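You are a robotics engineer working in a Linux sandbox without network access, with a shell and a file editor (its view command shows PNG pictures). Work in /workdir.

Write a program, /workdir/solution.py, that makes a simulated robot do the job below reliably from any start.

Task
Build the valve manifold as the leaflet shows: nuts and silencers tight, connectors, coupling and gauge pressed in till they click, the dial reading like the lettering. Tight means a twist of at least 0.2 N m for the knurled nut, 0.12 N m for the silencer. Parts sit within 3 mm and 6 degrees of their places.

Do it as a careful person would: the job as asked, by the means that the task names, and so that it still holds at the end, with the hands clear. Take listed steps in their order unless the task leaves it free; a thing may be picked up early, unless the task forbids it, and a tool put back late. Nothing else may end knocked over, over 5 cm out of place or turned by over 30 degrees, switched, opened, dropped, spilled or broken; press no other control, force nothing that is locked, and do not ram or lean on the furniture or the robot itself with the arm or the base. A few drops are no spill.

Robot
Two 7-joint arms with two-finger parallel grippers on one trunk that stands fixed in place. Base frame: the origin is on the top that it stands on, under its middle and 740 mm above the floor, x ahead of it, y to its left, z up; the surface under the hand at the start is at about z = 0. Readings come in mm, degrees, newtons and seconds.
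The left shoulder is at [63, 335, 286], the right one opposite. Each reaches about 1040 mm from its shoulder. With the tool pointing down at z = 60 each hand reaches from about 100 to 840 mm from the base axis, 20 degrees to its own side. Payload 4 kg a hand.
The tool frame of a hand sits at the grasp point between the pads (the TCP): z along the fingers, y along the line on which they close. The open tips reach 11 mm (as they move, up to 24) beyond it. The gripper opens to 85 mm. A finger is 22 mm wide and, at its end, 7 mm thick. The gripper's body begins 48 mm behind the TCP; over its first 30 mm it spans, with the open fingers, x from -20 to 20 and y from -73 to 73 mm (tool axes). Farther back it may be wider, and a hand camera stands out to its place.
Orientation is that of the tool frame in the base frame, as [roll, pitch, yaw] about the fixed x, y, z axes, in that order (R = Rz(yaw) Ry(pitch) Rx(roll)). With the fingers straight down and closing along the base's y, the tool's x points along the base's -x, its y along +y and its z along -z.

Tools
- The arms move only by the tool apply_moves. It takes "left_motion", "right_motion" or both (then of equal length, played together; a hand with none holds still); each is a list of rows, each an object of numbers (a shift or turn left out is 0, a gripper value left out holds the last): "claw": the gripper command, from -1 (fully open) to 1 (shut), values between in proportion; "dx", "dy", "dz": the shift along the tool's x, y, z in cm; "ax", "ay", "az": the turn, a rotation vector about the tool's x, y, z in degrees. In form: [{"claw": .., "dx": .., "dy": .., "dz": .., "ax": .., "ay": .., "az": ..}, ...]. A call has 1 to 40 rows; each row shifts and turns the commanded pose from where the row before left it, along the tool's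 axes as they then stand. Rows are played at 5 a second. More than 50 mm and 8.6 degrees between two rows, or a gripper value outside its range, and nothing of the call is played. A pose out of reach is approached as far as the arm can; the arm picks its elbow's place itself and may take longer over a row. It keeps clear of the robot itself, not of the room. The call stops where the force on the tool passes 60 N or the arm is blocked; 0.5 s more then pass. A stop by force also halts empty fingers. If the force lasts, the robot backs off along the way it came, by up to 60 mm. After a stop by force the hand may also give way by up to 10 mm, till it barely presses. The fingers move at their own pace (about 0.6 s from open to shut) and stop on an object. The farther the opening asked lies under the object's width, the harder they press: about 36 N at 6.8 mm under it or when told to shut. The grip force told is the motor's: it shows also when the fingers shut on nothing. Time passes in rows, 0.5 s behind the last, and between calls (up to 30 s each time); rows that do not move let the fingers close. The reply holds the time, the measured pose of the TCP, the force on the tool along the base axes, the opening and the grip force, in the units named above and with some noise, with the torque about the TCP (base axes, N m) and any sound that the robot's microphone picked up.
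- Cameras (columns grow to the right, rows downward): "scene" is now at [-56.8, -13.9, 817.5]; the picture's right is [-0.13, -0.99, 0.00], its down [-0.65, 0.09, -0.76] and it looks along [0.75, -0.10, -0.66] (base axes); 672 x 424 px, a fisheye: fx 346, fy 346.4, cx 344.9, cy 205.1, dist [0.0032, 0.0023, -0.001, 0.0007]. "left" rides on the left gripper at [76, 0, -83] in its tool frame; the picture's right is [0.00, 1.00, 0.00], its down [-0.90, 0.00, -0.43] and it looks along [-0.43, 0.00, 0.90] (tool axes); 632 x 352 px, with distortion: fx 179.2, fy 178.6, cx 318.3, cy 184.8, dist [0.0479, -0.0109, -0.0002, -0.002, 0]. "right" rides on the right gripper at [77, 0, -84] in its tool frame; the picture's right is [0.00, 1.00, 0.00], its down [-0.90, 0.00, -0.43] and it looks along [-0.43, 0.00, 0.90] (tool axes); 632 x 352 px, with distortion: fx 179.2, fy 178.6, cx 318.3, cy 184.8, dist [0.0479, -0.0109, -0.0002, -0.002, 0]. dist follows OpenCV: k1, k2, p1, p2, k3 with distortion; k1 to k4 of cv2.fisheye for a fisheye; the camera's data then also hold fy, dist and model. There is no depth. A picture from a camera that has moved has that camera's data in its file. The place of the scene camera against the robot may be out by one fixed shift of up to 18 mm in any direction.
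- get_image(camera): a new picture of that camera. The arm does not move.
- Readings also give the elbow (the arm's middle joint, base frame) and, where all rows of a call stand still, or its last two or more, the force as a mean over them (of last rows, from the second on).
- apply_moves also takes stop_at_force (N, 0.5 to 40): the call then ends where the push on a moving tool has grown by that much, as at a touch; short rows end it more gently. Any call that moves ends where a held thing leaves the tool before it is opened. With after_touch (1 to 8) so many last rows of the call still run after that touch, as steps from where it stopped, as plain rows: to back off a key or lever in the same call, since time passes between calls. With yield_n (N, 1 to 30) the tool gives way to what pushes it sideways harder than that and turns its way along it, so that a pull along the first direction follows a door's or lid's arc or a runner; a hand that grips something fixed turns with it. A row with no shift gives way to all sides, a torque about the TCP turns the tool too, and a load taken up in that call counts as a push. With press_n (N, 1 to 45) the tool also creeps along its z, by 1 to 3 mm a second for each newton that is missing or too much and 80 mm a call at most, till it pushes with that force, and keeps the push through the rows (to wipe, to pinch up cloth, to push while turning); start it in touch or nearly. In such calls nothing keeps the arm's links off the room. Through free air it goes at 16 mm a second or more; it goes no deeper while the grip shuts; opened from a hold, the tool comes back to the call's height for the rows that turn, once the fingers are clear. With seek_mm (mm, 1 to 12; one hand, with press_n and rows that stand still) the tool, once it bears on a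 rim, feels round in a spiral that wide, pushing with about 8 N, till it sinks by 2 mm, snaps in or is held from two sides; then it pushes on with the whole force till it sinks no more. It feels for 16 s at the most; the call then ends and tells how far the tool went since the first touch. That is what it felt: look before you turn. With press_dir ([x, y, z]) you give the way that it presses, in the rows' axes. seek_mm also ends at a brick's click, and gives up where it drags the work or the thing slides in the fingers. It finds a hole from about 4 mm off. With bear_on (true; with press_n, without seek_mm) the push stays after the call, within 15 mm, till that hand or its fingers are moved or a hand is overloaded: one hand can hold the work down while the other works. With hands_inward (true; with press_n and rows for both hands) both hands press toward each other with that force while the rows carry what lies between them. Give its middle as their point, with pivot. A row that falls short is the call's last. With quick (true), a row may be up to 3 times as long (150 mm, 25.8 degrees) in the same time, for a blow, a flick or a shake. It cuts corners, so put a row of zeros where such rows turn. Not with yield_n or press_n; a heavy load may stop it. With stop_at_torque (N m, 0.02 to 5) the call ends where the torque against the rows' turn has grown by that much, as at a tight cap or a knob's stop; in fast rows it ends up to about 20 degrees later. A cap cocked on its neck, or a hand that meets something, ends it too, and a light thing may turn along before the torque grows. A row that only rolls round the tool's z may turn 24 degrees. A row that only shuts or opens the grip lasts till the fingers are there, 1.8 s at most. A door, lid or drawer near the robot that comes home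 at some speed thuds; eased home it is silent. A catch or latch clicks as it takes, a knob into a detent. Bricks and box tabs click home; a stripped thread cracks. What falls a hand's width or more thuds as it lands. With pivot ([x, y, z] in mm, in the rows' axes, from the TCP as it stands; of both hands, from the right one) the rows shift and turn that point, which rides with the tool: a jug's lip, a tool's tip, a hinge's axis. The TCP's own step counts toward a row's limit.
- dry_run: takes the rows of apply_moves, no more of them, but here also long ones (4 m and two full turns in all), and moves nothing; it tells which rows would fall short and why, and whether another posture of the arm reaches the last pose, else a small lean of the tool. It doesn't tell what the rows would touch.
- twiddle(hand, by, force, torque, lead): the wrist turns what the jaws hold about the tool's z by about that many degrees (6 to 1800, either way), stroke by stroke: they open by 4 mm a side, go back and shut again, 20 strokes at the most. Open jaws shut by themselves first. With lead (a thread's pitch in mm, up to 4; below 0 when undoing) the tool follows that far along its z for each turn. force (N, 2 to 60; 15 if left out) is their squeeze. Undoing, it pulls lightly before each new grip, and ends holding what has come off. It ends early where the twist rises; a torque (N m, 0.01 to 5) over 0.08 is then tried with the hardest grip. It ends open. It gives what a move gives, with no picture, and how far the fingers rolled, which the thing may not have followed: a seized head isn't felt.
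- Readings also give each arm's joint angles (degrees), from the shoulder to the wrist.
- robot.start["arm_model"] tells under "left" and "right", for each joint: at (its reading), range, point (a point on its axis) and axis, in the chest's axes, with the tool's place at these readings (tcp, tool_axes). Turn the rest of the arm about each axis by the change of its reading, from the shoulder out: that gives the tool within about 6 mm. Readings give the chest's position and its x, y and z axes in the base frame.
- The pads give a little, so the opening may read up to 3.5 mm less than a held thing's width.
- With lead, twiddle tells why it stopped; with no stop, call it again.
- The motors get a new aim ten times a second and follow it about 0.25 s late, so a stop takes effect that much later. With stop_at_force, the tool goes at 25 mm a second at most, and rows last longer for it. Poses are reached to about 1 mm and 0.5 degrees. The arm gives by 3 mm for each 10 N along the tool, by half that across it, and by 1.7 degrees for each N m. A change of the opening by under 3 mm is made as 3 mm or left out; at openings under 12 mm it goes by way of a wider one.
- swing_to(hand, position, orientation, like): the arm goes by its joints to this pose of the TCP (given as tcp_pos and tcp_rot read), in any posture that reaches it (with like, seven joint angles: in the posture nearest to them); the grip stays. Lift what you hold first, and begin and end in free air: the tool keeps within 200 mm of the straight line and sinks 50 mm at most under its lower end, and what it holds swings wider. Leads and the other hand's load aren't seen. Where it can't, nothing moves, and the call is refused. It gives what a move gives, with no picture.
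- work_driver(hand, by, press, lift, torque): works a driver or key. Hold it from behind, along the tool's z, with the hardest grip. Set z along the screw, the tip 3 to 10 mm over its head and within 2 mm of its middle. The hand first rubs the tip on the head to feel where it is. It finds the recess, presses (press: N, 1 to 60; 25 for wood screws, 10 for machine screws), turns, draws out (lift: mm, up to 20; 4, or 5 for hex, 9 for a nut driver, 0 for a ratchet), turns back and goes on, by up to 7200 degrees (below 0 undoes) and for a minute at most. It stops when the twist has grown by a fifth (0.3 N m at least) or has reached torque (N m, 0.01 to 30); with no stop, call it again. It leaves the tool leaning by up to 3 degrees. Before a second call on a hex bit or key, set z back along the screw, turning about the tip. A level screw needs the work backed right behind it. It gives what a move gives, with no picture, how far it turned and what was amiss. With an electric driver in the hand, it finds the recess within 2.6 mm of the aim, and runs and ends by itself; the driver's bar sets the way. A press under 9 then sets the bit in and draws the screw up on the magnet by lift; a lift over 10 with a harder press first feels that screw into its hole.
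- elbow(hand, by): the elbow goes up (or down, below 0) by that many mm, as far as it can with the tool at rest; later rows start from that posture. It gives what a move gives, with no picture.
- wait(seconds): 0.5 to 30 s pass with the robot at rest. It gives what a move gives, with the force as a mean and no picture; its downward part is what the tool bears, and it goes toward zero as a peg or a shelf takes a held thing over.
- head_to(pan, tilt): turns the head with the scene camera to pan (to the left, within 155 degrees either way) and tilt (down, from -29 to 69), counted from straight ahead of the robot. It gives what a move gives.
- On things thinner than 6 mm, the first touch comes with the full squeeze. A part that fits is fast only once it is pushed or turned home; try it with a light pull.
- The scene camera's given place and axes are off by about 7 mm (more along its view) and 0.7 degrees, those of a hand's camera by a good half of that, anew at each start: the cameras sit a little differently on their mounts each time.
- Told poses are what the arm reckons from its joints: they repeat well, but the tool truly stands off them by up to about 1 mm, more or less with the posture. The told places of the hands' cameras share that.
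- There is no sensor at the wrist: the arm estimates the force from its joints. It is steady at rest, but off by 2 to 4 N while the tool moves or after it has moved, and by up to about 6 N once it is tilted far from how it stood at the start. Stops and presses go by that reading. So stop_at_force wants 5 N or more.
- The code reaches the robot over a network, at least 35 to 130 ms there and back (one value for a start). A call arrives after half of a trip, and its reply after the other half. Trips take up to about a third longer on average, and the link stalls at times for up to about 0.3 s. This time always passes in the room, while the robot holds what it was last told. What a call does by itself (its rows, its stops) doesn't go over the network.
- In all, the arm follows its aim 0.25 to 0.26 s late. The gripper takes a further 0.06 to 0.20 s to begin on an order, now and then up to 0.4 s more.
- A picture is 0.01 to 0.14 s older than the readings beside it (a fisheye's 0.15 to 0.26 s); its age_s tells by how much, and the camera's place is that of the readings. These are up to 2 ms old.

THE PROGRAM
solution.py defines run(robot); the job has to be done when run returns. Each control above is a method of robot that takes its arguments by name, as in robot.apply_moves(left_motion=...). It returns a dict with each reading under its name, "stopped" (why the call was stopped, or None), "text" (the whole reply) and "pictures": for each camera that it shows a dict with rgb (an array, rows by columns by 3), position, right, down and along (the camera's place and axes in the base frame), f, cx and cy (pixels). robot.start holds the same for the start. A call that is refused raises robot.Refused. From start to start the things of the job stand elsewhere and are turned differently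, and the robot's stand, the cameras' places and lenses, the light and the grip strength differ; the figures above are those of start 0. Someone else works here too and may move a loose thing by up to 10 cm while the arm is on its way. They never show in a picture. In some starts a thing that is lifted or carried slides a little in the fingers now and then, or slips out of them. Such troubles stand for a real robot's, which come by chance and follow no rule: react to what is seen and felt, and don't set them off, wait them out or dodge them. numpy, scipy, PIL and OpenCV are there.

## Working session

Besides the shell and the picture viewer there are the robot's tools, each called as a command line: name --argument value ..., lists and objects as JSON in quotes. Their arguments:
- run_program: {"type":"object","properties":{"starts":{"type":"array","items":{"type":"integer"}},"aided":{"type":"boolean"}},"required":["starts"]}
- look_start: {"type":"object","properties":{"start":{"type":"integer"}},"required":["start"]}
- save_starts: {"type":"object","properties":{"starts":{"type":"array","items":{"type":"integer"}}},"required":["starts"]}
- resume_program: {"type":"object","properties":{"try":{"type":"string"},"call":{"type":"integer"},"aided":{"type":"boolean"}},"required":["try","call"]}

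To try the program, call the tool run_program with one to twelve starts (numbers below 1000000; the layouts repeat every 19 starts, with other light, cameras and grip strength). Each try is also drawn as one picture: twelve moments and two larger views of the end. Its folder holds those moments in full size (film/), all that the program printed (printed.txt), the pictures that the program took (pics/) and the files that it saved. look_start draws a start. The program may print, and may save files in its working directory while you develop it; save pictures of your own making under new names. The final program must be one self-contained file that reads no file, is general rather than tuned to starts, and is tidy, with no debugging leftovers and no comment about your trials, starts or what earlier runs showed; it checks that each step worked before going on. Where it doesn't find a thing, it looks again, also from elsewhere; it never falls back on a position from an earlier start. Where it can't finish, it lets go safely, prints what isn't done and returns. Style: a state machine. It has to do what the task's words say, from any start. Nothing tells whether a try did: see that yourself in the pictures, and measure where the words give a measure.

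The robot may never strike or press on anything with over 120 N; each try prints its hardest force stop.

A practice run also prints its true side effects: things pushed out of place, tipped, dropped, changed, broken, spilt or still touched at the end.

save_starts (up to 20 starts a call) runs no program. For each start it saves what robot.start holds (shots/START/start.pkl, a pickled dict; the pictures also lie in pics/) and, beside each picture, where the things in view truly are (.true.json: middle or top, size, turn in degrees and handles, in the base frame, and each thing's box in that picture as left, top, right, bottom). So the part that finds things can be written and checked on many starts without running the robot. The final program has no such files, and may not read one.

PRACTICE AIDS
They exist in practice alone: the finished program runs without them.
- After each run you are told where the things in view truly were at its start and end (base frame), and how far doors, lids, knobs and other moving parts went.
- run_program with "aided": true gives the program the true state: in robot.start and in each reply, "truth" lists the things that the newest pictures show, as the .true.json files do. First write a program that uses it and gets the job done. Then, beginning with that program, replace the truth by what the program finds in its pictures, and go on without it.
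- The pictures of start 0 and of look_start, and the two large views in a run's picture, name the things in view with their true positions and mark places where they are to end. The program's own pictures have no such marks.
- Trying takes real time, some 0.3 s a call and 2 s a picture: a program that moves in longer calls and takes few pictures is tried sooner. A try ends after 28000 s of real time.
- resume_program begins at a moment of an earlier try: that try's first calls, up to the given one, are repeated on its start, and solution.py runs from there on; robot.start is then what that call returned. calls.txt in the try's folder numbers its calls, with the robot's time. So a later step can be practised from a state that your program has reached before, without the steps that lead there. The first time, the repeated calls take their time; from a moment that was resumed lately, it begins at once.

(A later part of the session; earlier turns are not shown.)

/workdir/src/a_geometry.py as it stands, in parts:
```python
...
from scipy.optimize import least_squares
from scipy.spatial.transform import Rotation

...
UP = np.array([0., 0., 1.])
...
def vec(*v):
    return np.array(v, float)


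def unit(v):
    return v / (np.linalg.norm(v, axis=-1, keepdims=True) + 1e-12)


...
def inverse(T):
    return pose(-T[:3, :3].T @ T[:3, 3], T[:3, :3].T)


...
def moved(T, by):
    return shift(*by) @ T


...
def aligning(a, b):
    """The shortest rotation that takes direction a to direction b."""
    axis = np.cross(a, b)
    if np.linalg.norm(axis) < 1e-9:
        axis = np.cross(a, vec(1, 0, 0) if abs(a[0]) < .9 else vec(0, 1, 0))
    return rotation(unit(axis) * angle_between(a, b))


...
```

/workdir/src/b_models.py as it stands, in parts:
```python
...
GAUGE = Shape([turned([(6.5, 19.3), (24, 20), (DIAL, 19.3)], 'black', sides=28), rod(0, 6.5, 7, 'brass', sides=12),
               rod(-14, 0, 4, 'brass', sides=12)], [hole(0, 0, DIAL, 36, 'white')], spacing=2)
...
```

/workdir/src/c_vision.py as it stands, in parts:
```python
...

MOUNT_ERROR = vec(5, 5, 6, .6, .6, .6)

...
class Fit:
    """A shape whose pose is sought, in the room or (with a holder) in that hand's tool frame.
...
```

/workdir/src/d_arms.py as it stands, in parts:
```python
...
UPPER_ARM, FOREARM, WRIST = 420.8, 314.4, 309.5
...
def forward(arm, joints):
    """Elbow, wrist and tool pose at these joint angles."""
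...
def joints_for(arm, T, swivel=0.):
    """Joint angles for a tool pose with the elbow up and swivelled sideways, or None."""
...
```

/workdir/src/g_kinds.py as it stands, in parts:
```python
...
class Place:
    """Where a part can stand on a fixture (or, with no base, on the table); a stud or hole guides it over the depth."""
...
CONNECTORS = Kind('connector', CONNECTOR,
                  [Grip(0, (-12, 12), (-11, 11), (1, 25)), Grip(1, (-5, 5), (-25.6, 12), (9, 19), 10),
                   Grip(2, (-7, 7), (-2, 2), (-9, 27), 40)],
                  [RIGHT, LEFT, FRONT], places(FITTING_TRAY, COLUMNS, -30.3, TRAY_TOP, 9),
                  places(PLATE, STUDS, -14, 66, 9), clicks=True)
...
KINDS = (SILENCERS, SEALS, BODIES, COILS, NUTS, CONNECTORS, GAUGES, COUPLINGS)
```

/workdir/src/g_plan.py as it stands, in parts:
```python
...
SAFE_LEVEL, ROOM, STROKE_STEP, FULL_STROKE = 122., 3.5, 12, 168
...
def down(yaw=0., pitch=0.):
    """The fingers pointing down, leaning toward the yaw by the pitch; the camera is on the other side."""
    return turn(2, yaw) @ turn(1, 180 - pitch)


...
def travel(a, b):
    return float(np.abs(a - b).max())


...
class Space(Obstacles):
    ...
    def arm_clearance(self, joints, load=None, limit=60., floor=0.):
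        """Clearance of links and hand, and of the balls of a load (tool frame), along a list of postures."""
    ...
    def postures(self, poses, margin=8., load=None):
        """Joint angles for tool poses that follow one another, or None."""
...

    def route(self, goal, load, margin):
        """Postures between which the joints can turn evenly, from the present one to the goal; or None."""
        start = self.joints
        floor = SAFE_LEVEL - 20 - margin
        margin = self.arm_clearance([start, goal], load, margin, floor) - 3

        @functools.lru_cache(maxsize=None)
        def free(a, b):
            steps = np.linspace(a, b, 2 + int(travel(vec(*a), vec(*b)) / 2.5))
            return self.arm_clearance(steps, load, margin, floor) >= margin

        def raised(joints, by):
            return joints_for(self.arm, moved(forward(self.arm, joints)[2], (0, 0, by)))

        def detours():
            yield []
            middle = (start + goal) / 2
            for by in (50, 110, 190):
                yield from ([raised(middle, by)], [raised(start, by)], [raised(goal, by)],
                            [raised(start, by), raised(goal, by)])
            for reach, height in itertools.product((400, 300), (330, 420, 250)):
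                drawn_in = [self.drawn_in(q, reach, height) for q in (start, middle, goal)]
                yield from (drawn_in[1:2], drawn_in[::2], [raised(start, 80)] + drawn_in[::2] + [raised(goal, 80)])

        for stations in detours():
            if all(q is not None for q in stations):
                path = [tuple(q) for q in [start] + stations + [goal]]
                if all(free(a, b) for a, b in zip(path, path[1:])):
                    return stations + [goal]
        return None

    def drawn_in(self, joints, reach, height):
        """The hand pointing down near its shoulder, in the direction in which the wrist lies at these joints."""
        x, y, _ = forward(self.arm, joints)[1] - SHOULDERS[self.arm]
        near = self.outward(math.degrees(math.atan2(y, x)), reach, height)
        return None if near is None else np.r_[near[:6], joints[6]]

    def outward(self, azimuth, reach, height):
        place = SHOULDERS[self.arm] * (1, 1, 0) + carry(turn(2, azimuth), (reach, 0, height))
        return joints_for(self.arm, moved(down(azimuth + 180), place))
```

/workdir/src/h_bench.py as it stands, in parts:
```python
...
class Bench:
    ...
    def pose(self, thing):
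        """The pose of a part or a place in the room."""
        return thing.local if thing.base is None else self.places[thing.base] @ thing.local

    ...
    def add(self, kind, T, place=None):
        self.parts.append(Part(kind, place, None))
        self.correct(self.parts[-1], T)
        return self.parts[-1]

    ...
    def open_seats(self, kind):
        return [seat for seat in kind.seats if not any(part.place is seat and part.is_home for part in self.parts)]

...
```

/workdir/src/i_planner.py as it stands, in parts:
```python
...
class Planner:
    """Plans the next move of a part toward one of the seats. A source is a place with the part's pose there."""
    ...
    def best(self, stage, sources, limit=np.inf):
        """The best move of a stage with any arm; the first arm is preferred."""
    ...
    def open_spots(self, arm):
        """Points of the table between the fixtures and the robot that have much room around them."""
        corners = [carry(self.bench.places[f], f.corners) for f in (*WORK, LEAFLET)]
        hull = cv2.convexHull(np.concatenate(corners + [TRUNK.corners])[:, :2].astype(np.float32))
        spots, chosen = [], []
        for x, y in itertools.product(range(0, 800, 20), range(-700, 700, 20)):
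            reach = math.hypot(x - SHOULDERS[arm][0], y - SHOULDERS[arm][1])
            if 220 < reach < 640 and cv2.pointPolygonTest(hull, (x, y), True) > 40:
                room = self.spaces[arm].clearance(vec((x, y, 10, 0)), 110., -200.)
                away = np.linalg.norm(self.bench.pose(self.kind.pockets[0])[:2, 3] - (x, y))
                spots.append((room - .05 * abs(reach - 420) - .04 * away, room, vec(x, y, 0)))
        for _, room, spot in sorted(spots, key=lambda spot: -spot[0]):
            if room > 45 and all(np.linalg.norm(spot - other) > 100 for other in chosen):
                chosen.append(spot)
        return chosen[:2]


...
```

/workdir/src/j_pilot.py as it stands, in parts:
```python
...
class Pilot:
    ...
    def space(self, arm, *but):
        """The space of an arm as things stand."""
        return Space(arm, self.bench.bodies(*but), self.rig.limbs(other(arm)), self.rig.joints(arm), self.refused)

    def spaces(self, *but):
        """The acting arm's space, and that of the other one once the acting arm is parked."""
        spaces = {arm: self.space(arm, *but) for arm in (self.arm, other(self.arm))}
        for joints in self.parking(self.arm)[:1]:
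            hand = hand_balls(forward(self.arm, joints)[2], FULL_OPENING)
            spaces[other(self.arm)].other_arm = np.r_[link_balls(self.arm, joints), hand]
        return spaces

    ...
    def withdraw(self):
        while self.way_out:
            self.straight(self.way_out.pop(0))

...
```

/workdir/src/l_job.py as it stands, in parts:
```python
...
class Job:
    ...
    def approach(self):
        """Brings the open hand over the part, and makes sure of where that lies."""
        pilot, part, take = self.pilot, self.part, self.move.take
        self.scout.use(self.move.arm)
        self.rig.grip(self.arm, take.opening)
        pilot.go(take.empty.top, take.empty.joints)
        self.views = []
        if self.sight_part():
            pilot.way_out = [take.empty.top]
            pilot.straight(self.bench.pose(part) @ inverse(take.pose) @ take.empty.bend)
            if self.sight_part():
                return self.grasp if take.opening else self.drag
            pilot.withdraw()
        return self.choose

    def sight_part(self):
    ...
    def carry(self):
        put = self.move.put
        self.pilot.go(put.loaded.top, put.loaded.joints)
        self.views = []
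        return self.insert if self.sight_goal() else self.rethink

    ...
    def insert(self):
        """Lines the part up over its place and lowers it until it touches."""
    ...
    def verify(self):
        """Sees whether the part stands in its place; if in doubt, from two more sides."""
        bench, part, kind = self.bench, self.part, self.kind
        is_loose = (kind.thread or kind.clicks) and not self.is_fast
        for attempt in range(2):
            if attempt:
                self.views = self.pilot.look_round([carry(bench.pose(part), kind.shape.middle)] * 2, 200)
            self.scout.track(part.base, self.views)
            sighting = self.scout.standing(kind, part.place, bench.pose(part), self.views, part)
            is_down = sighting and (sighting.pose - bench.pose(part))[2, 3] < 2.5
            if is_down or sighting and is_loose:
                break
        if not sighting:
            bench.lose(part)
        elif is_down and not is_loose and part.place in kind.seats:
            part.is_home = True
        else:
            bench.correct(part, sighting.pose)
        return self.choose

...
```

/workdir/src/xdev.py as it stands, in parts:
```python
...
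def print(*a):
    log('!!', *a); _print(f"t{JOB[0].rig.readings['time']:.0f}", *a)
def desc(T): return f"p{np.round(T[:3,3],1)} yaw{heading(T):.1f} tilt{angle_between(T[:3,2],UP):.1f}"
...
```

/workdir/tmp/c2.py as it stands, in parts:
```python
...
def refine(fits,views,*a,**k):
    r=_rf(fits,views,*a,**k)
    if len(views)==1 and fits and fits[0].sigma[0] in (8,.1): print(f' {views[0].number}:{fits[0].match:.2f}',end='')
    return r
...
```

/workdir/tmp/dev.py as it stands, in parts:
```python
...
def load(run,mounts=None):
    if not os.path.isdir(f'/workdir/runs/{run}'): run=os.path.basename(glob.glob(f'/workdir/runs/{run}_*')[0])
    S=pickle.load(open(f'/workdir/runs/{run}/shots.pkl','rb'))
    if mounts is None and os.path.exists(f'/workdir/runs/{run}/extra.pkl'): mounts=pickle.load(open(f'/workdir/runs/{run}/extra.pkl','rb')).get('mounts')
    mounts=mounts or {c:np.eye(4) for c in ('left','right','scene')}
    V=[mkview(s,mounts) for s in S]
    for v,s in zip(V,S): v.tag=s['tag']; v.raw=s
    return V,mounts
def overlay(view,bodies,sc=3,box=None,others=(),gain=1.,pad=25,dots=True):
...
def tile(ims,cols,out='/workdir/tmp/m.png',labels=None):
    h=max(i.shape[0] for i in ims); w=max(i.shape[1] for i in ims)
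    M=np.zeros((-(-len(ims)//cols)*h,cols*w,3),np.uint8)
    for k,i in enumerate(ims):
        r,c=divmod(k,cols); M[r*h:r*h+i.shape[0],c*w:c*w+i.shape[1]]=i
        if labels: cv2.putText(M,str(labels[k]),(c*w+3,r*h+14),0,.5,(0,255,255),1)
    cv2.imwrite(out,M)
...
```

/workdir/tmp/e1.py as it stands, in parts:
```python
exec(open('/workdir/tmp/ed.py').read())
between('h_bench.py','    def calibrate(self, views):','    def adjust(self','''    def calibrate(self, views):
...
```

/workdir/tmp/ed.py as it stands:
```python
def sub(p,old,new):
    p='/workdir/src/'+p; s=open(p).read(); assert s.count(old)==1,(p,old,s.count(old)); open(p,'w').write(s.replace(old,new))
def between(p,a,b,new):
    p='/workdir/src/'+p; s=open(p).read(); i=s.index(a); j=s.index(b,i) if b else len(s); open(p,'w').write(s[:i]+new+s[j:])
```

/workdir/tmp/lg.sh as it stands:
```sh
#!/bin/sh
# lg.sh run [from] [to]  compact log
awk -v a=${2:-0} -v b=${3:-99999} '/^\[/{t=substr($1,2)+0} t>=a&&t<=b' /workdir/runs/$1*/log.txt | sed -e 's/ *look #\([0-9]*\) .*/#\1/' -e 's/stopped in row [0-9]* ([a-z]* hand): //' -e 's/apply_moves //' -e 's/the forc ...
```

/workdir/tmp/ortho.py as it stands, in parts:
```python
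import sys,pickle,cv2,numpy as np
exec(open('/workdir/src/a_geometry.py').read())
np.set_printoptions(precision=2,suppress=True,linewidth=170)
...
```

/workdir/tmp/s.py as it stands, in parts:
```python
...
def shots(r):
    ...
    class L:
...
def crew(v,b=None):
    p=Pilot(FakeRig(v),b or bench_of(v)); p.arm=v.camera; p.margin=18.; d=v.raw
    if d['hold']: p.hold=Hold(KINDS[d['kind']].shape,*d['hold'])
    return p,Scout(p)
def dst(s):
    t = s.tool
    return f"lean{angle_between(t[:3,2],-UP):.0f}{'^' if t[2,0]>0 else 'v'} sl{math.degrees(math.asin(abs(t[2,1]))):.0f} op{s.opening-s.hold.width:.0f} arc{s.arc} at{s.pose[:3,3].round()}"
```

```bash
cd /workdir && W=260 tmp/lg.sh 019_start6 1500 2150 | grep -v "search" | head -70
```

```text
[1513s release| add knurled nut p[453.4 359.5 85.7] yaw-57.1 tilt0.0 placed|#97
[1518s verify| standing knurled nut c0.0 m0.84 [0.1 0. -0.2 -0.1 0.1 0. ]| -> HOME
[1518s examine|#98|#99| identify connector c2.0 m0.82 M2.64 p[388.2 37.3 12. ] yaw134.2 tilt90.0| identify gauge c0.7 m0.50 M1.04 p[375.6 56.1 9. ] yaw70.7 tilt51.6| add connector p[388.2 37.3 12. ] yaw134.2 tilt90.0 loose
[1530s examine|#100|#101| identify connector c1.4 m0.87 M1.89 p[135.8 -23.7 12. ] yaw101.4 tilt90.0| identify gauge c0.4 m0.40 M0.72 p[127.9 -14.2 19.2] yaw-23.2 tilt90.4| add connector p[135.8 -23.7 12. ] yaw101.4 tilt90.0 loose
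[1545s choose| PLAN left c14 w24 seat | lean0^ sl0 op14 at[251. 118. 23.] | lean0v sl0 op14 at[495. 246. 66.] cpu1
[1545s approach|#102| part c1.1 m0.90 [-0.2 0.1 0 0 0. 1.1]|#103| part c0.9 m0.86 [0.2 0.2 0 0. 0 -0.7]
[1557s grasp| feel short0.2 miss[0.1 -0.5] | grip 24.1
[1566s carry|#104| hold [-0.2 0.7 0 0.4 -0.2 0. ] 1.18/0.82 TRUE[0.1 -1. 0.4] tilt 1/1
[1576s insert|#105| hold [0.5 0.3 0.2 -0.2 0.1 0.1] 0.99/0.80 TRUE[0.4 -1. -0.3] tilt 0/0| c712 z100.9 w24.1 stop:force | feel short10.7 miss[-0.1 0 ] h8.3
[1581s press| c713 {'press_n': 28.0, 'seek_mm': 4} z93.4 w24.1 stop:it sank and bears again, or is held from heard:snap | pressed h0.8 off[0.2 -0.1]
[1585s release| add connector p[495.4 246.5 66.1] yaw92.8 tilt0.0 placed|#106
[1589s verify| standing connector c1.1 m0.90 [-0.1 -0.1 0.3 0.3 0. -0.1]| -> HOME
[1589s choose| PLAN left c116 w38 pocket | lean45^ sl0 op7 at[388. 37. 12.] | lean45v sl0 op14 at[251. 117. 22.] cpu0
[1589s approach|#107| part c2.7 m0.86 [0 0.3 1.3 -1.1 0 0. ]|#108| part c2.7 m0.75 [0 -0.4 0.4 -0.8 0 0 ]
[1598s grasp| feel short0.0 miss[-0.3 -0.3] | grip 38.1
[1608s carry|#109| hold [1.1 1. 0. 0.7 -1.1 0 ] 1.10/0.80 TRUE[1.1 -0.4 -1.3] tilt 0/1| refit tings m0.99 d[0.2 -1. 0. ]
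[1616s insert|#110| hold [0.5 0.1 0.1 -0.5 -0.7 0.1] 1.26/0.85 TRUE[1.5 -0.1 -0.4] tilt 1/1| c741 z57.6 w38.1 stop:force | feel short2.9 miss[-0.4 -0.2] h1.1
[1623s release| add connector p[250. 117.7 21.9] yaw-135.0 tilt0.0 placed|#111
[1627s verify| standing connector c1.3 m0.89 [-0.1 0.1 0.8 -0.2 0.1 -0.7]| -> standing
[1627s choose| PLAN left c20 w24 seat | lean15v sl0 op14 at[250. 118. 23.] | lean15v sl0 op14 at[492. 304. 66.] cpu1
[1627s approach|#112| refit tings m0.97 d[-0.4 1.2 0.3]| part c0.9 m0.80 [0. -0.2 0 0. 0. -0.1]|#113| part c0.8 m0.83 [-0.1 -0.1 0 0. 0. -0.3]
[1634s grasp| feel short-0.8 miss[-0.3 0.8] | grip 24.1
[1643s carry|#114| hold [0.7 0.8 0.1 0.6 0 0. ] 1.10/0.95 TRUE[0.7 -1. -0.4] tilt 1/0
[1653s insert|#115| hold [-0.1 -0.2 0.1 0.5 0.3 0 ] 1.17/0.76 TRUE[0.4 -0.8 -1.1] tilt 1/1| refit plate m0.77 d[0.1 -0.4 0 ]| c768 z103.2 w24.1 stop:force | feel short10.5 miss[0.7 0.2] h8.5
[1658s press| c769 {'press_n': 28.0, 'seek_mm': 4} z96.3 w24.1 stop:it sank and bears again, or is held from heard:snap | pressed h1.6 off[-1. -1.2]
[1667s release| add connector p[492.4 304.3 66.1] yaw92.8 tilt0.0 placed|#116
[1671s verify| standing connector c1.4 m0.95 [-1. -0.2 1.2 -0.1 -0.8 -0.2]| -> HOME
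[1671s choose| PLAN left c121 w24 table | lean30v sl0 op14 at[136. -24. 12.] | lean30v sl0 op14 at[300. 289. 12.] cpu25
[1671s approach|#117| part c2.2 m0.81 [0.7 0. -1.1 0. -3.9 0 ]|#118| part c2.1 m0.86 [0.6 0. 0.3 0. -2.4 0. ]
[1712s choose| PLAN left c116 w24 table | lean30v sl0 op14 at[136. -22. 12.] | lean30v sl0 op14 at[300. 289. 12.] cpu23
[1712s approach|#119| part c2.3 m0.88 [0 0. -0.1 0. 0. 0. ]|#120| part c2.1 m0.85 [-0.1 0. 0.1 0. 0.3 0. ]
[1740s grasp| feel short-0.0 miss[0 -0.6] | grip 24.1
[1749s carry|#121| hold [-0.6 0.1 0.1 0. -0.1 0 ] 0.81/0.73 TRUE[-0.4 0.2 -0.2] tilt 90/90
[1754s insert|#122| hold [-0.3 0 -0.1 0. 0.1 0 ] 0.82/0.75 TRUE[0.2 0.8 0.5] tilt 90/90| c804 z28.2 w24.1 stop:force | feel short2.6 miss[-0.1 -0.2] h0.1
[1762s release| add connector p[300. 289.3 12.1] yaw180.0 tilt89.9 loose|#123
[1766s choose| PLAN right c85 w24 pocket | lean45^ sl0 op14 at[300. 289. 12.] | lean45v sl0 op14 at[165. 31. 22.] cpu1
[1766s approach|#124| seek plate m0.89 d[-2. 0. 0]|#125|#126|#127| calibrate n4 [-2.3 -1.6 1.8 0.2 0.4 -0.1]| adjust [-2. -1.7 1.5 0.1 0.3 -0.2]|#128| part c2.6 m0.92 [0.5 0 0.1 0 -0.9 0. ]|#129| part c2.3 m0.88 [-0.1 0. 0 0. 0.1 0 ]
[1818s grasp| feel short-0.0 miss[-0.3 0.1] | grip 24.1
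[1827s carry|!! Setback in carry: there is no free way
[1827s recover
[1827s rethink
[1827s carry|#130| hold [-0.2 0.6 -0.1 -0.3 0 0 ] 1.48/0.86 TRUE[-1.7 -1. 0.6] tilt 90/90
[1836s insert|#131| hold [-2.1 0.2 2.8 0.9 0.1 0 ] 1.47/0.86 TRUE[-0.7 -1.1 3.5] tilt 90/90
[1841s rethink
[1841s carry|#132| hold [-0.5 0.2 -0.2 0.1 -1. 0 ] 1.55/0.91 TRUE[-0.2 -1.3 3.3] tilt 90/89
[1843s insert|#133| hold [0.5 0 0. 0.5 1.6 0 ] 1.58/0.91 TRUE[0. -1. 4.] tilt 91/92| feel short-0.2 miss[-0.2 0. ] h-2.3
[1850s release| add connector p[-9.4 180.2 9.8] yaw-90.1 tilt90.2 loose|#134
[1854s choose| PLAN right c54 w24 pocket | lean45^ sl0 op14 at[-9. 180. 10.] | lean45v sl0 op14 at[166. 31. 22.] cpu1
[1854s approach|#135| part c2.4 m0.83 [-0.1 0 0.8 0 0.4 0. ]|#136| part c2.6 m0.88 [0.1 0. 0 0 0.2 0. ]
[1860s grasp| feel short0.2 miss[0.1 0. ] | grip 24.1
[1869s carry|!! Setback in carry: there is no free way
[1869s recover
[1869s rethink
[1869s carry|#137| hold [0.5 0.6 0. -0.1 -0.5 0 ] 1.45/0.80 TRUE[-0.9 -0.5 2.5] tilt 90/90
[1871s insert|#138| hold [0.4 0.2 0 0.6 0.1 0 ] 1.44/0.81 TRUE[-1.3 -0.6 2.4] tilt 90/90| feel short-0.1 miss[0.2 0.3] h-1.6
[1878s release| add connector p[-8.3 180.1 10.5] yaw-90.1 tilt90.1 loose|#139
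[1883s choose| PLAN right c53 w24 pocket | lean45^ sl0 op14 at[-8. 180. 10.] | lean45v sl0 op14 at[166. 31. 22.] cpu1
[1883s approach|#140| part c2.4 m0.75 [-0.2 0 0.5 0. 0.7 0. ]|#141| part c2.6 m0.87 [-0.1 0 0.1 0 -0.3 0 ]
[1889s grasp| feel short0.7 miss[-0.2 -0.3] | grip 24.5
[1893s lift| c898 {} z155.0 w0.0 stop:the held thing left the tool; the comma heard:thud |!! Setback in lift: the held thing left the tool; the commanded pose is now the measured one
[1898s recover
[1938s examine|#146|#147| identify connector c1.4 m0.84 M1.91 p[-23.5 180.9 12. ] yaw-92.5 tilt90.0| add connector p[-23.5 180.9 12. ] yaw-92.5 tilt90.0 loose
[1962s choose| PLAN right c51 w24 pocket | lean45^ sl0 op14 at[-24. 181. 12.] | lean45v sl0 op14 at[166. 33. 22.] cpu2
[1962s approach|#148| part c2.3 m0.79 [0.2 0 0.2 0. 0.1 0 ]|#149| part c2.6 m0.85 [0.1 0 0.1 0. -0.5 0 ]
[1983s grasp| feel short0.5 miss[0.2 0.2] | grip 24.1
[1993s carry|!! Setback in carry: there is no free way
[1993s recover
[1993s rethink
[1993s carry|#150| hold [-2.1 0.2 2.8 0. -1. 0 ] 1.46/0.90 TRUE[-0.5 -0.2 3.2] tilt 90/89
[1995s insert|#151| hold [0.1 0 -0.1 0.2 -0.2 0 ] 1.48/0.86 TRUE[-0.8 -0.2 2.7] tilt 91/90| feel short0.0 miss[-0.5 0. ] h-2.3
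```

```bash
cd /workdir && cat > tmp/r1.py <<'E'
exec(open('/workdir/tmp/s.py').read())
S=shots('019_start6'); v=S[129]; p,sc=crew(v); b=p.bench
part=[q for q in b.parts if q.kind is CONNECTORS and not q.is_home][0]
pl=Planner(b,p.spaces(part),CONNECTORS,b.open_seats(CONNECTORS))
m=pl.best(Planner.to_pocket,[(Place(None,part.local),b.pose(part))])
print(m.arm,dst(m.take),dst(m.put)); print(m.take.loaded.joints,m.put.loaded.joints,desc(m.put.loaded.top),desc(m.take.loaded.top))
sp=p.space('right',part); sp.joints=m.take.loaded.joints; load=m.take.hold.load()
for q in (m.take.loaded.joints,m.put.loaded.joints): print(sp.arm_clearance([q],load,60,84), forward('right',q)[:2])
print([round(sp.arm_clearance([q],load,60,84)) for q in np.linspace(m.take.loaded.joints,m.put.loaded.joints,30)])
t=time.time(); print(sp.route(m.put.loaded.joints,load,18),time.time()-t)
t=time.time()
for i in range(20): sp.arm_clearance([q]*10,load,18,84)
print((time.time()-t)/200)
E
python tmp/r1.py
```

```text
right lean45^ sl0 op14 arc(0, 168) at[299. 289.  12.] lean45v sl0 op14 arc(0, 168) at[166.  31.  22.]
[ 31.82  42.7  -37.78 106.4   65.34  -1.21 -27.74] [ 63.19  56.75 -63.95  96.4   49.65 109.32  -8.3 ] p[144.13  -2.45 163.85] yaw135.26 tilt135.02 p[299.95 256.4  148.98] yaw90.93 tilt135.13
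33.753888830346284 (array([ 302.48, -179.54,  595.25]), array([302.77,  38.08, 368.34]))
23.171863494670674 (array([218.7 , -15.91, 516.73]), array([-11.13, 151.67, 382.78]))
[34, 22, 11, 0, -9, -19, -27, -34, -41, -47, -52, -56, -59, -61, -62, -62, -62, -60, -58, -54, -50, -44, -37, -29, -20, -10, 1, 12, 25, 23]
[array([ 78.41,  15.78,   0.  ,  98.94,  -0.  ,  65.29, -18.02]), array([ 63.19,  56.75, -63.95,  96.4 ,  49.65, 109.32,  -8.3 ])] 0.22718429565429688
0.00023357272148132323
```

```bash
cd /workdir && cat > tmp/e2.py <<'E'
exec(open('/workdir/tmp/ed.py').read())
between('g_plan.py','    def route(self, goal','    def drawn_in(','''    def route(self, goal, load, margin):
        """Postures between which the joints can turn evenly, from the present one to the goal; or None."""
        floor = SAFE_LEVEL - 20 - margin
        margin = self.arm_clearance([self.joints, goal], load, margin, floor) - 3

        def is_free(a, b):
            steps = np.linspace(a, b, 2 + int(travel(a, b) / 2.5))
            return all(self.arm_clearance(steps[k::3], load, margin, floor) >= margin for k in (1, 0, -1))

        if is_free(self.joints, goal):
            return [goal]
        nodes = np.array([self.joints, goal] + [q for q in self.detours(goal) if q is not None and is_free(q, q)])
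        costs, free = np.abs(nodes[:, None] - nodes).max(2) + 30, set()
        for _ in range(600):
            lengths, before = dijkstra(costs, indices=0, return_predecessors=True)
            if np.isinf(lengths[1]):
                break
            path = [1]
            while path[0]:
                path.insert(0, before[path[0]])
            for a, b in zip(path, path[1:]):
                if (a, b) not in free and not is_free(nodes[a], nodes[b]):
                    costs[a, b] = costs[b, a] = np.inf
                    break
                free.add((a, b))
            else:
                return list(nodes[path[1:]])
        return None

    def detours(self, goal):
        """Postures beside the direct way: raised, with the fingers down, or drawn in toward the shoulder."""
        for joints in np.linspace(self.joints, goal, 3):
            _, wrist, T = forward(self.arm, joints)
            upright = pose(wrist - WRIST * UP, aligning(T[:3, 2], -UP) @ T[:3, :3])
            for by, tool, swivel in itertools.product((50, 110, 190), (T, upright), (0, 30, -30)):
                yield joints_for(self.arm, moved(tool, by * UP), swivel)
            for reach, height in itertools.product((400, 300), (250, 330, 420)):
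                yield self.drawn_in(joints, reach, height)

''')
sub('a_geometry.py','from scipy.spatial','from scipy.sparse.csgraph import dijkstra\nfrom scipy.spatial')
sub('c_vision.py','vec(5, 5, 6, .6','vec(5, 5, 9, .6')
sub('i_planner.py','range(0, 800, 20), range(-700','range(120, 800, 20), range(-700')
sub('l_job.py','''        pilot.withdraw()
        pilot.refused.clear()
        return self.verify''','''        pilot.withdraw()
        return self.verify''')
sub('l_job.py','''            part.is_home = True
        else:''','''            part.is_home = True
            self.pilot.refused.clear()
        else:''')
E
python tmp/e2.py; sed -i 's/for k in (1, 0, -1))/for k in (1, 0, 2) if k < len(steps))/' src/g_plan.py; cat >> tmp/r1.py <<'E'
rng=np.random.default_rng(0); ok=0; ts=[]
Q=[]
while len(Q)<60:
    T=moved(down(rng.uniform(0,360),rng.uniform(-55,55)),(rng.uniform(100,550),rng.uniform(-300,400),rng.uniform(150,200)))
    q=sp.postures([T],12,load)
    if q: Q.append(q[0])
n=[]
for a,c in zip(Q,Q[1:]):
    sp.joints=a; t=time.time(); r=sp.route(c,load,18); ts.append(time.time()-t); n.append(len(r) if r else 0)
print(n,np.round(sorted(ts)[-6:],1))
E
python tmp/r1.py | tail -3; W=300 tmp/lg.sh 019_start3 1500 2200 | grep -n -i -A28 "PLAN.*w4[0-9]" | head -60
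```

```text
[array([ 22.61,  35.2 , -52.67,  99.68,  31.54,  61.18,   4.8 ]), array([ 63.19,  56.75, -63.95,  96.4 ,  49.65, 109.32,  -8.3 ])] 0.06118035316467285
0.00023203730583190918
[1, 1, 1, 1, 1, 1, 1, 1, 2, 2, 2, 1, 1, 1, 1, 1, 1, 2, 1, 1, 2, 1, 2, 1, 1, 1, 1, 1, 1, 2, 1, 1, 1, 1, 2, 2, 1, 1, 1, 1, 1, 1, 2, 1, 1, 1, 1, 1, 1, 1, 1, 1, 1, 1, 2, 1, 1, 1, 1] [0.1 0.1 0.1 0.1 0.1 0.1]
36:[1694s choose| PLAN right c32 w40 table | lean0^ sl0 op14 at[481. -568. 20.] | lean0v sl0 op14 at[380. -86. 20.] cpu5
37-[1694s approach|#131| part c1.2 m0.85 [-0.1 0. 0.1 0. 0.7 0. ]|#132| part c1.1 m0.68 [0.1 0. 0.1 0. -0.1 0 ]
38-[1708s grasp| feel short-0.1 miss[-0.2 0.4] | grip 39.2
39-[1718s carry|#133| hold [-0.1 0.4 0. 0. 0.8 -0.2] 0.80/0.70 
40-[1722s insert|#134| hold [-0.1 0.4 -0.2 0 -0.1 0.1] 0.74/0.64 | feel short2.6 miss[0.4 0.5] h-0.2
41-[1729s release| add gauge p[380.1 -85.6 19.9] yaw-0.0 tilt90.1 loose|#135
42:[1734s choose| PLAN right c26 w40 pocket | lean45^ sl0 op14 at[380. -86. 20.] | lean45v sl0 op14 at[421. -500. 22.] cpu1
43-[1734s approach|#136| part c1.5 m0.81 [1. 0. 0.4 0. -0.6 0 ]|#137| part c1.6 m0.80 [-0.2 0. 0.1 0 -0.2 0 ]
44-[1741s grasp| feel short0.6 miss[0.3 -0.4] | grip 39.2
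45-[1751s carry|#138| hold [-0.5 0.5 0.1 -0.1 1.7 0. ] 0.49/0.70 | refit tings m1.00 d[0.1 -0.2 -0.1]
46-[1759s insert|#139| hold [-0.1 0.9 0.2 0. 0.4 0. ] 0.61/0.66 | refit tings m0.79 d[-0.2 -0.2 0.1]| c902 z63.2 w39.2 stop:force | feel short18.2 miss[-0.3 -0.1] h16.2| c903 {'press_n': 10.0, 'seek_mm': 4} z63.0 w39.2 | pressed h16.0 off[-0.3 -1.2]
47-[1782s back_off
48-[1785s rethink
49-[1785s carry|#140| hold [-0.2 0.4 0.3 1.1 -0.4 -0.1] 0.80/0.74 
50-[1788s insert|#141| hold [-0.3 -0.3 0.2 0.5 0.5 0 ] 0.92/0.81 | refit tings m0.78 d[-0.1 0.1 0.1]| c913 z63.2 w39.2 stop:force | feel short18.2 miss[-0.2 0 ] h16.3| c914 {'press_n': 10.0, 'seek_mm': 4} z63.1 w39.2 | pressed h16.2 off[0.2 -0.6]
51-[1810s back_off
52-[1814s rethink
53-[1814s carry|#142| hold [-0.4 0.1 0.2 0.1 -1.2 0. ] 0.83/0.76 | refit tings m1.00 d[0 0.1 -0.2]
54-[1816s insert|#143| hold [0.3 -0.3 0.1 0.1 0.6 0. ] 0.90/0.74 | c924 z63.4 w39.2 stop:force | feel short18.7 miss[-0.5 -0.3] h16.2| c925 {'press_n': 10.0, 'seek_mm': 4} z63.3 w39.2 | pressed h16.1 off[-0.5 -1.7]
55-[1839s back_off
56-[1843s rethink
57-[1843s carry|#144| hold [-0.3 0.2 0.2 0.2 0. 0 ] 0.81/0.75 
58-[1844s insert|#145| hold [0.3 -0.2 0.2 -0.1 0.5 0. ] 0.95/0.79 | c935 z63.2 w39.2 stop:force | feel short17.9 miss[-0.5 -0.1] h15.9| c936 {'press_n': 10.0, 'seek_mm': 4} z63.0 w39.2 | pressed h15.7 off[-0.6 -1.4]
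59-[1867s back_off
60-[1871s rethink
61-[1871s carry|#146| hold [-2.9 -0.8 2.7 -0.9 0.9 0.1] 1.13/0.71 
62-[1879s rethink
63-[1879s carry|#147| hold [-4.7 -0.5 6.5 -0.7 0.2 0. ] 1.34/0.88 
64-[1881s rethink
65-[1881s let_go| c947 z40.5 w39.2 stop:force | feel short40.5 miss[-0.7 -0.2] h-5.3
66-[1892s search|#148|#149| identify gauge c1.1 m0.87 M1.75 p[390.1 -100.6 20.1] yaw-150.8 tilt90.0| add gauge p[390.1 -100.6 20.1] yaw-150.8 tilt90.0 loose
67-[1902s examine|#150|#151| identify gauge c0.7 m0.86 M1.50 p[389.8 -100.6 20.1] yaw-150.7 tilt90.0| add gauge p[389.8 -100.6 20.1] yaw-150.7 tilt90.0 loose
68:[1914s choose| PLAN right c27 w40 pocket | lean45^ sl0 op14 at[390. -101. 20.] | lean45v sl0 op14 at[421. -499. 22.] cpu1
69-[1914s approach|#152| part c1.4 m0.89 [0.6 0. -0.5 0 -0.4 0. ]|#153| part c-1.2 m0.37 [0. 0. -0.1 0 0 0. ]
70-[1932s examine|#154|#155
71-[1944s search|#156|#157| identify gauge c1.4 m0.71 M1.82 p[446.6 -182.4 23.3] yaw-142.0 tilt101.2| add gauge p[446.6 -182.4 23.3] yaw-142.0 tilt101.2 loose
72-[1955s examine|#158|#159| identify gauge c0.9 m0.85 M1.65 p[445.5 -181.9 20.1] yaw-136.8 tilt90.0| add gauge p[445.5 -181.9 20.1] yaw-136.8 tilt90.0 loose
73:[1968s choose| PLAN right c26 w40 pocket | lean45^ sl0 op14 at[446. -182. 20.] | lean45v sl0 op14 at[421. -499. 22.] cpu1
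74-[1968s approach|#160| part c1.6 m0.87 [0.6 0. 0.4 0 0.3 0. ]|#161| part c1.6 m0.81 [-0.1 0. 0 0 -0.5 0 ]
75-[1982s grasp| feel short0.2 miss[-0.3 -0.2] | grip 40.0
76-[1991s carry|#162| hold [-0.2 0.5 0 -0.6 1.3 0. ] 0.63/0.72 
77-[2000s insert|#163| hold [-0.2 -0.1 -0.1 -0.3 0.6 0. ] 0.81/0.79 | c1016 z49.0 w40.0 stop:force | feel short3.8 miss[0.6 -0.1] h2.0
78-[2007s release| add gauge p[420.6 -499.4 21.8] yaw45.1 tilt0.0 placed|#164
79-[2011s verify| standing gauge c1.8 m0.87 [0.1 0.2 0.7 -0.5 0.1 -0.1]| -> standing
80:[2011s choose| PLAN right c101 w40 seat | lean4^ sl0 op14 at[421. -499. 23.] | lean4^ sl0 op7 at[165. -136. 28.] cpu1
81-[2011s approach|#165| part c1.6 m0.77 [0 -0.4 0 0 0 0. ]| needle -46.31527035461647
82:[2018s choose| PLAN right c101 w40 seat | lean4^ sl0 op14 at[421. -499. 23.] | lean4^ sl0 op7 at[165. -136. 28.] cpu1
83-[2018s approach|#166| part c2.2 m0.72 [0. 0 0 0 0. -0.2]| needle -0.3078766974637688|#167| part c2.0 m0.82 [0 0. 0 0 0 0.]| needle 0.5249831738445323
84-[2026s grasp| feel short-0.2 miss[0.4 0.3] | grip 39.6
85-[2035s carry|#168| hold [-0.1 0.2 0.2 0.5 0.7 0. ] 1.46/0.90 | needle 0.020668693226525647
86-[2044s insert|#169| hold [0.2 0.3 0. 0. -0.1 0 ] 1.21/0.90 | needle -1.536760998022885| refit plate m0.76 d[-0.1 -0.1 0. ]| c1046 z70.3 w39.6 stop:force | feel short3.6 miss[-0.2 0.3] h2.0
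87-[2050s press| c1047 {'press_n': 28.0, 'seek_mm': 4} z68.2 w39.6 stop:it sank and bears again, or is held fro heard:snap | pressed h-0.1 off[-1.1 -0.1]
88-[2058s release| add gauge p[165.8 -136.4 28. ] yaw-47.3 tilt0.0 placed|#170
89-[2063s verify| refit plate m0.75 d[-0.2 -0.2 0 ]| standing gauge c0.4 m0.86 [-0.1 0 0.4 0.1 -0.3 0.1]| -> HOME
90-[2063s choose| PLAN right c17 w19 seat | lean0^ sl0 op14 at[357. -560. 22.] | lean0v sl0 op14 at[308. -291. 28.] cpu3
91-[2063s approach|#171| part c1.7 m0.94 [-0.5 -0.1 0 0. 0 -0.1]|#172| part c1.6 m0.95 [0.1 0. 0. 0. 0. 0. ]
92-[2075s grasp| feel short-0.4 miss[0.2 -0.1] | grip 18.9
93-[2084s carry|#173| hold [0.4 0.2 1.9 0.4 1.2 0 ] 0.78/0.93 | refit plate m0.77 d[0.1 -0.1 -0.1]
94-[2088s insert|#174| hold [-0.1 0.4 -0.1 -0.1 0.4 0. ] 0.90/0.94 | c1073 z67.8 w18.5 stop:force | feel short14.1 miss[0.2 -0.7] h11.4
95-[2094s press| c1074 {'press_n': 28.0, 'seek_mm': 4} z57.0 w18.5 stop:it sank and bears again, or is held fro heard:snap | pressed h0.6 off[0.1 -1. ]
```

```bash
cd /workdir && cat > tmp/g1.py <<'E'
exec(open('/workdir/tmp/s.py').read())
S=shots('019_start3'); ims=[]; L=[]
for i in (138,139,145,147,162,163):
    v=S[i]; tool,w=S[138 if i<160 else 162].raw['hold']; T=v.tools[v.camera]@inverse(tool)
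    ims.append(overlay(v,[(GAUGE,T)],3.3,(240,150,400,300),gain=1.7)); L.append(i)
tile(ims,3,labels=L)
E
python tmp/g1.py
```

```text
(no output)
```

View /workdir/tmp/m.png

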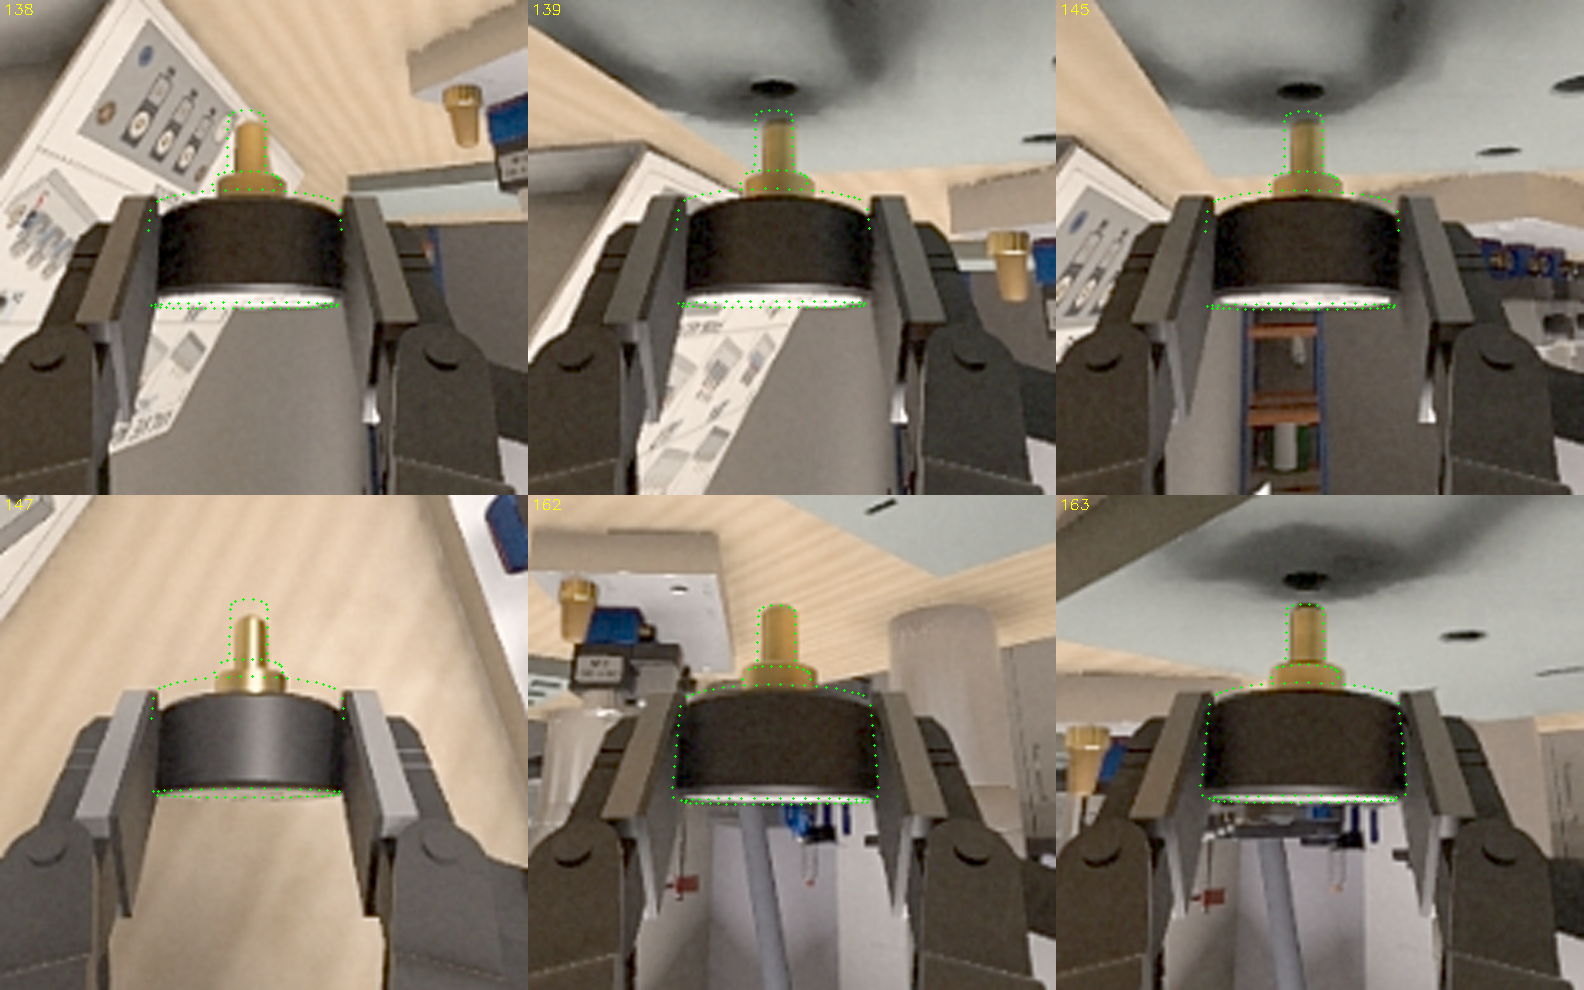

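```bash
cd /workdir && cat tmp/h1.py | head -30; grep -h -B3 "^    hold" runs/019_start*/log.txt runs/018_start*/log.txt | awk '/^\[/{k=$4" "$5} /^    hold/{s=$0; gsub(/[][]/," ",s); split(s,a," "); d=sqrt(a[2]^2+a[4]^2); if(d>1.3) print k, $0}' | sed 's/  */ /g' | cut -c1-150 | head -50; grep -h "^    hold" runs/019_start*/log.txt runs/018_start*/log.txt | wc -l
```

```text
exec(open('/workdir/tmp/s.py').read())
def dd(r,h): return np.r_[(r-h)[:3,3],rotvec(r[:3,:3]@h[:3,:3].T)]
for run in sys.argv[2:]:
    V=shots(run); first=True
    for i in range(1,len(V)):
        v=V[i]
        if not v.raw['hold']: first=True; continue
        if first: h0=v.raw['hold']; first=False
        v.raw['hold']=h0
        p,sc=crew(v); h=inverse(p.hold.tool); r=sc.measure_hold(v,1.)
        out=f"{run[-2:]} {i:3d} {KINDS[v.raw['kind']].name[:6]:6} {np.round(dd(r,h),1) if r is not None else None} {sc.note}"
        if 'p' in sys.argv[1] and r is not None:
            fall=unit(-v.tools[v.camera][2,:3]*(1,0,1)); piv=shift(z=tip_reach(p.hold.width)-6); res=[]
            for by,a in ((3,0),(6,0),(10,0),(0,10),(3,-10),(0,25)):
                p.hold=p.hold.at(inverse(moved(piv@turn(1,a)@inverse(piv)@r,-by*fall))); q=sc.measure_hold(v,1.)
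                res.append('--' if q is None else '%.0f/%.0f'%gap(q,r))
            out+=' | '+' '.join(res)
        print(out)
seal plate hold [-0.4 -0.2 1.7 0.3 -2.3 -0. ] 0.59/0.70 nominal 0.44 TRUE[ 0.9 -0.7 1.9] tilt 1/2
seal plate hold [-0.5 -0.2 1.6 -0.6 -2.5 0. ] 0.49/0.71 nominal 0.40 TRUE[0.8 0. 1.7] tilt 2/2
valve body hold [-0.8 -0.7 2.7 0.4 0.4 -0.1] 0.91/0.92 nominal 0.73 TRUE[ 2.1 -0. 3.1] tilt 0/1
valve body hold [-0.7 -0.5 1.3 -0.8 0.7 0. ] 0.91/0.90 nominal 0.91 TRUE[ 1. -0.7 1.1] tilt 0/1
valve body hold [-0.1 -0.7 4.9 0.1 2.4 0. ] 0.89/0.91 nominal 0.27 TRUE[ 1.7 -0.8 2.3] tilt 2/2
seal plate hold [-0.9 0.1 1.8 0.1 -0.2 -0. ] 1.06/0.95 nominal 1.05 TRUE[0.1 0.4 1.2] tilt 0/0
valve body hold [-1. 0.2 0.9 0.1 0.3 -0. ] 1.11/0.88 nominal 1.11 TRUE[ 1. -0.8 1. ] tilt 0/0
valve body hold [-1.4 -0.1 0.7 0.8 0.1 -0.1] 0.99/0.88 nominal 0.99 TRUE[ 1.3 -0.4 1.3] tilt 1/1
connector right hold [-1.4 -0.5 1.5 0.1 0.4 -0. ] 1.16/0.84 nominal 1.11 TRUE[ 0.7 -0.3 1.4] tilt 0/0
connector right hold [ 0. -0.6 3.7 -0. 0.3 0. ] 1.15/0.89 nominal 0.74 TRUE[1.7 1.1 1. ] tilt 1/0
gauge right hold [-2.9 -0.8 2.7 -0.9 0.9 0.1] 1.13/0.71 nominal 1.13 
gauge right hold [-4.7 -0.5 6.5 -0.7 0.2 0. ] 1.34/0.88 nominal 1.23 
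coupling right hold [ 0.4 0.2 1.9 0.4 1.2 -0. ] 0.78/0.93 nominal 0.75 
silencer left hold [-0.8 0.7 1.9 0.1 -0.3 -0. ] 1.15/0.79 nominal 1.12 
valve body hold [-1.2 1. 1. 0. 0.6 0.1] 1.22/0.91 nominal 1.22 TRUE[ 1.3 -1.1 1.6] tilt 0/1
valve body hold [-0.7 1. 1.1 0.1 1. 0.1] 1.20/0.92 nominal 1.20 TRUE[ 0.8 -1.3 1.1] tilt 0/1
coil left hold [-1.6 0.2 0.6 -0. -0.7 0.2] 1.06/0.78 nominal 1.06 TRUE[ 0.8 -0.2 0.5] tilt 0/1
coil left hold [-1.8 -0. 0.3 0.3 -0.4 -0.1] 1.14/0.78 nominal 1.14 TRUE[ 0.8 -0.2 0.9] tilt 1/1
connector right hold [-2.1 0.2 2.8 0.9 0.1 -0. ] 1.47/0.86 nominal 1.46 TRUE[-0.7 -1.1 3.5] tilt 90/90
connector right hold [-2.1 0.2 2.8 0. -1. -0. ] 1.46/0.90 nominal 1.41 TRUE[-0.5 -0.2 3.2] tilt 90/89
connector right hold [-2.1 0.1 2.8 -0.2 -0.7 -0. ] 1.51/0.92 nominal 1.47 TRUE[-0.6 -0.2 2.3] tilt 90/89
connector right hold [-1. 0.6 1.5 -0.5 -1.4 0. ] 1.44/0.86 nominal 1.42 TRUE[-1.4 -0.8 3.4] tilt 90/89
connector right hold [-1. -0.1 1.4 0. -0.7 -0. ] 1.48/0.87 nominal 1.46 TRUE[-0.6 -0.1 3.1] tilt 90/89
connector right hold [-2.5 0.3 2.7 0.2 -1.8 0. ] 1.40/0.83 nominal 1.39 TRUE[-1. -0.4 5.5] tilt 90/88
connector right hold [-1.1 0.2 1.4 -0.3 -1.5 0. ] 1.50/0.92 nominal 1.50 TRUE[-0.5 -0.4 3.4] tilt 90/89
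connector right hold [ 1.5 0.3 0. 0.2 0.2 -0. ] 1.57/0.95 nominal 1.57 TRUE[-1.5 -0.7 -0.9] tilt 90/90
connector right hold [-4.6 0.2 6. -0.6 -0.1 -0. ] 1.46/0.88 nominal 1.43 TRUE[-0.5 -0.8 6.5] tilt 90/90
connector right hold [-0.8 0.3 1.4 0. -1.3 0. ] 1.44/0.92 nominal 1.38 TRUE[-0.5 -0.6 3.5] tilt 90/89
silencer left hold [-1. -0.1 2.6 -0. -0.8 -0. ] 
seal plate hold [-1.2 0.7 1.7 -0. -5.5 0. ] 
valve body hold [-0.8 1.1 1.1 0.1 0.9 0. ] 
220
```

```bash
cd /workdir && cat > tmp/h3.py <<'E'
exec(open('/workdir/tmp/s.py').read())
rows=[]
for run in ('019_start0','019_start3','019_start6','018_start0','018_start3','018_start4','018_start6'):
    V=shots(run); first=True; n=0
    for i in range(1,min(len(V),175)):
        v=V[i]
        if not v.raw['hold']: first=True; continue
        if first: h0=v.raw['hold']; first=False
        kind=KINDS[v.raw['kind']]; sh=kind.shape; held=inverse(h0[0]); tool=v.tools[v.camera]; m=carry(tool@held,sh.middle)
        c=[(np.linalg.norm(np.array(t['centre'])-m),k,t) for k,t in enumerate(v.raw.get('truth') or []) if 'centre' in t]
        if not c or min(c)[0]>22: continue
        true=carry(inverse(tool),min(c)[2]['centre']); nom=carry(held,sh.middle)
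        fits=[refine([Fit(sh,moved(held,(0,0,s)),(3,1.5,3,1.5,2,.5),v.camera)],[v],(),(4,3,2,2,1.5,1.5))[0] for s in (0,3,6)]
        f=max(fits,key=lambda f:f.match); est=carry(f.pose,sh.middle)
        ray=unit((nom-carry(inverse(tool),v.eye))*(1,0,1)); ac=np.cross(vec(0,1,0),ray); B=np.array([ray,ac,[0,1,0]])
        rows.append((run,kind.name,B@(est-true),B@(nom-true),f.match,true-nom))
pickle.dump(rows,open('/workdir/tmp/h3.pkl','wb'))
for key in (0,1):
  for g in dict.fromkeys(r[key] for r in rows):
    E=np.array([r[2] for r in rows if r[key]==g]); N=np.array([r[3] for r in rows if r[key]==g])
    print(f'{g:12}',len(E),'fit-true',np.median(E,0),E.std(0),' nom-true',np.median(N,0),N.std(0))
print([ (r[0][-1],r[1][:4],r[5].round(1).tolist()) for r in rows if np.linalg.norm(r[5])>2.3])
E
python tmp/h3.py
```

```text
019_start0   17 fit-true [ 2.16  0.35 -0.24] [1.24 0.41 0.39]  nom-true [ 0.41 -0.23  0.1 ] [1.09 0.96 0.31]
019_start3   32 fit-true [ 0.88 -0.33 -0.15] [1.16 0.54 0.46]  nom-true [ 0.53 -0.36  0.26] [0.69 0.99 0.44]
019_start6   48 fit-true [ 1.43 -0.37  0.57] [2.35 0.53 0.49]  nom-true [ 0.26 -0.36  0.  ] [0.81 0.98 0.3 ]
018_start4   3 fit-true [ 0.91  0.09 -0.12] [0.62 0.37 0.13]  nom-true [-0.01  0.76  0.04] [0.04 0.26 0.16]
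018_start6   18 fit-true [ 1.88 -0.02  0.47] [0.6  0.38 0.44]  nom-true [0.39 0.49 0.21] [0.63 0.45 0.34]
seal plate   35 fit-true [1.6  0.11 0.36] [0.86 0.56 0.63]  nom-true [0.48 0.17 0.04] [0.66 0.5  0.37]
valve body   23 fit-true [ 3.04 -0.03  0.45] [0.64 0.33 0.62]  nom-true [ 0.31 -0.11  0.05] [0.91 0.98 0.4 ]
coil         16 fit-true [ 1.03 -0.14  0.12] [0.45 0.43 0.29]  nom-true [ 0.41 -0.24  0.16] [0.36 0.68 0.39]
knurled nut  12 fit-true [-0.83 -0.48 -0.14] [0.63 0.32 0.6 ]  nom-true [ 0.53 -0.43  0.  ] [0.39 0.49 0.3 ]
connector    32 fit-true [ 1.14 -0.65  0.37] [2.55 0.56 0.54]  nom-true [-0.   -1.27  0.14] [1.04 0.99 0.31]
[('0', 'valv', [0.9, 0.2, 2.7]), ('0', 'valv', [0.6, -0.4, 3.3]), ('0', 'valv', [0.2, -0.1, 3.5]), ('3', 'conn', [2.0, -0.3, 2.7]), ('3', 'conn', [1.8, -0.5, 2.3]), ('6', 'conn', [3.0, 0.1, -1.1]), ('6', 'conn', [3.6, 0.3, -0.8]), ('6', 'conn', [2.6, -0.2, -0.4]), ('6', 'conn', [3.0, -0.1, -1.1]), ('6', 'conn', [2.6, -0.6, 0.2]), ('6', 'conn', [2.9, -0.6, 0.2]), ('6', 'conn', [2.1, 0.4, 1.1])]
```

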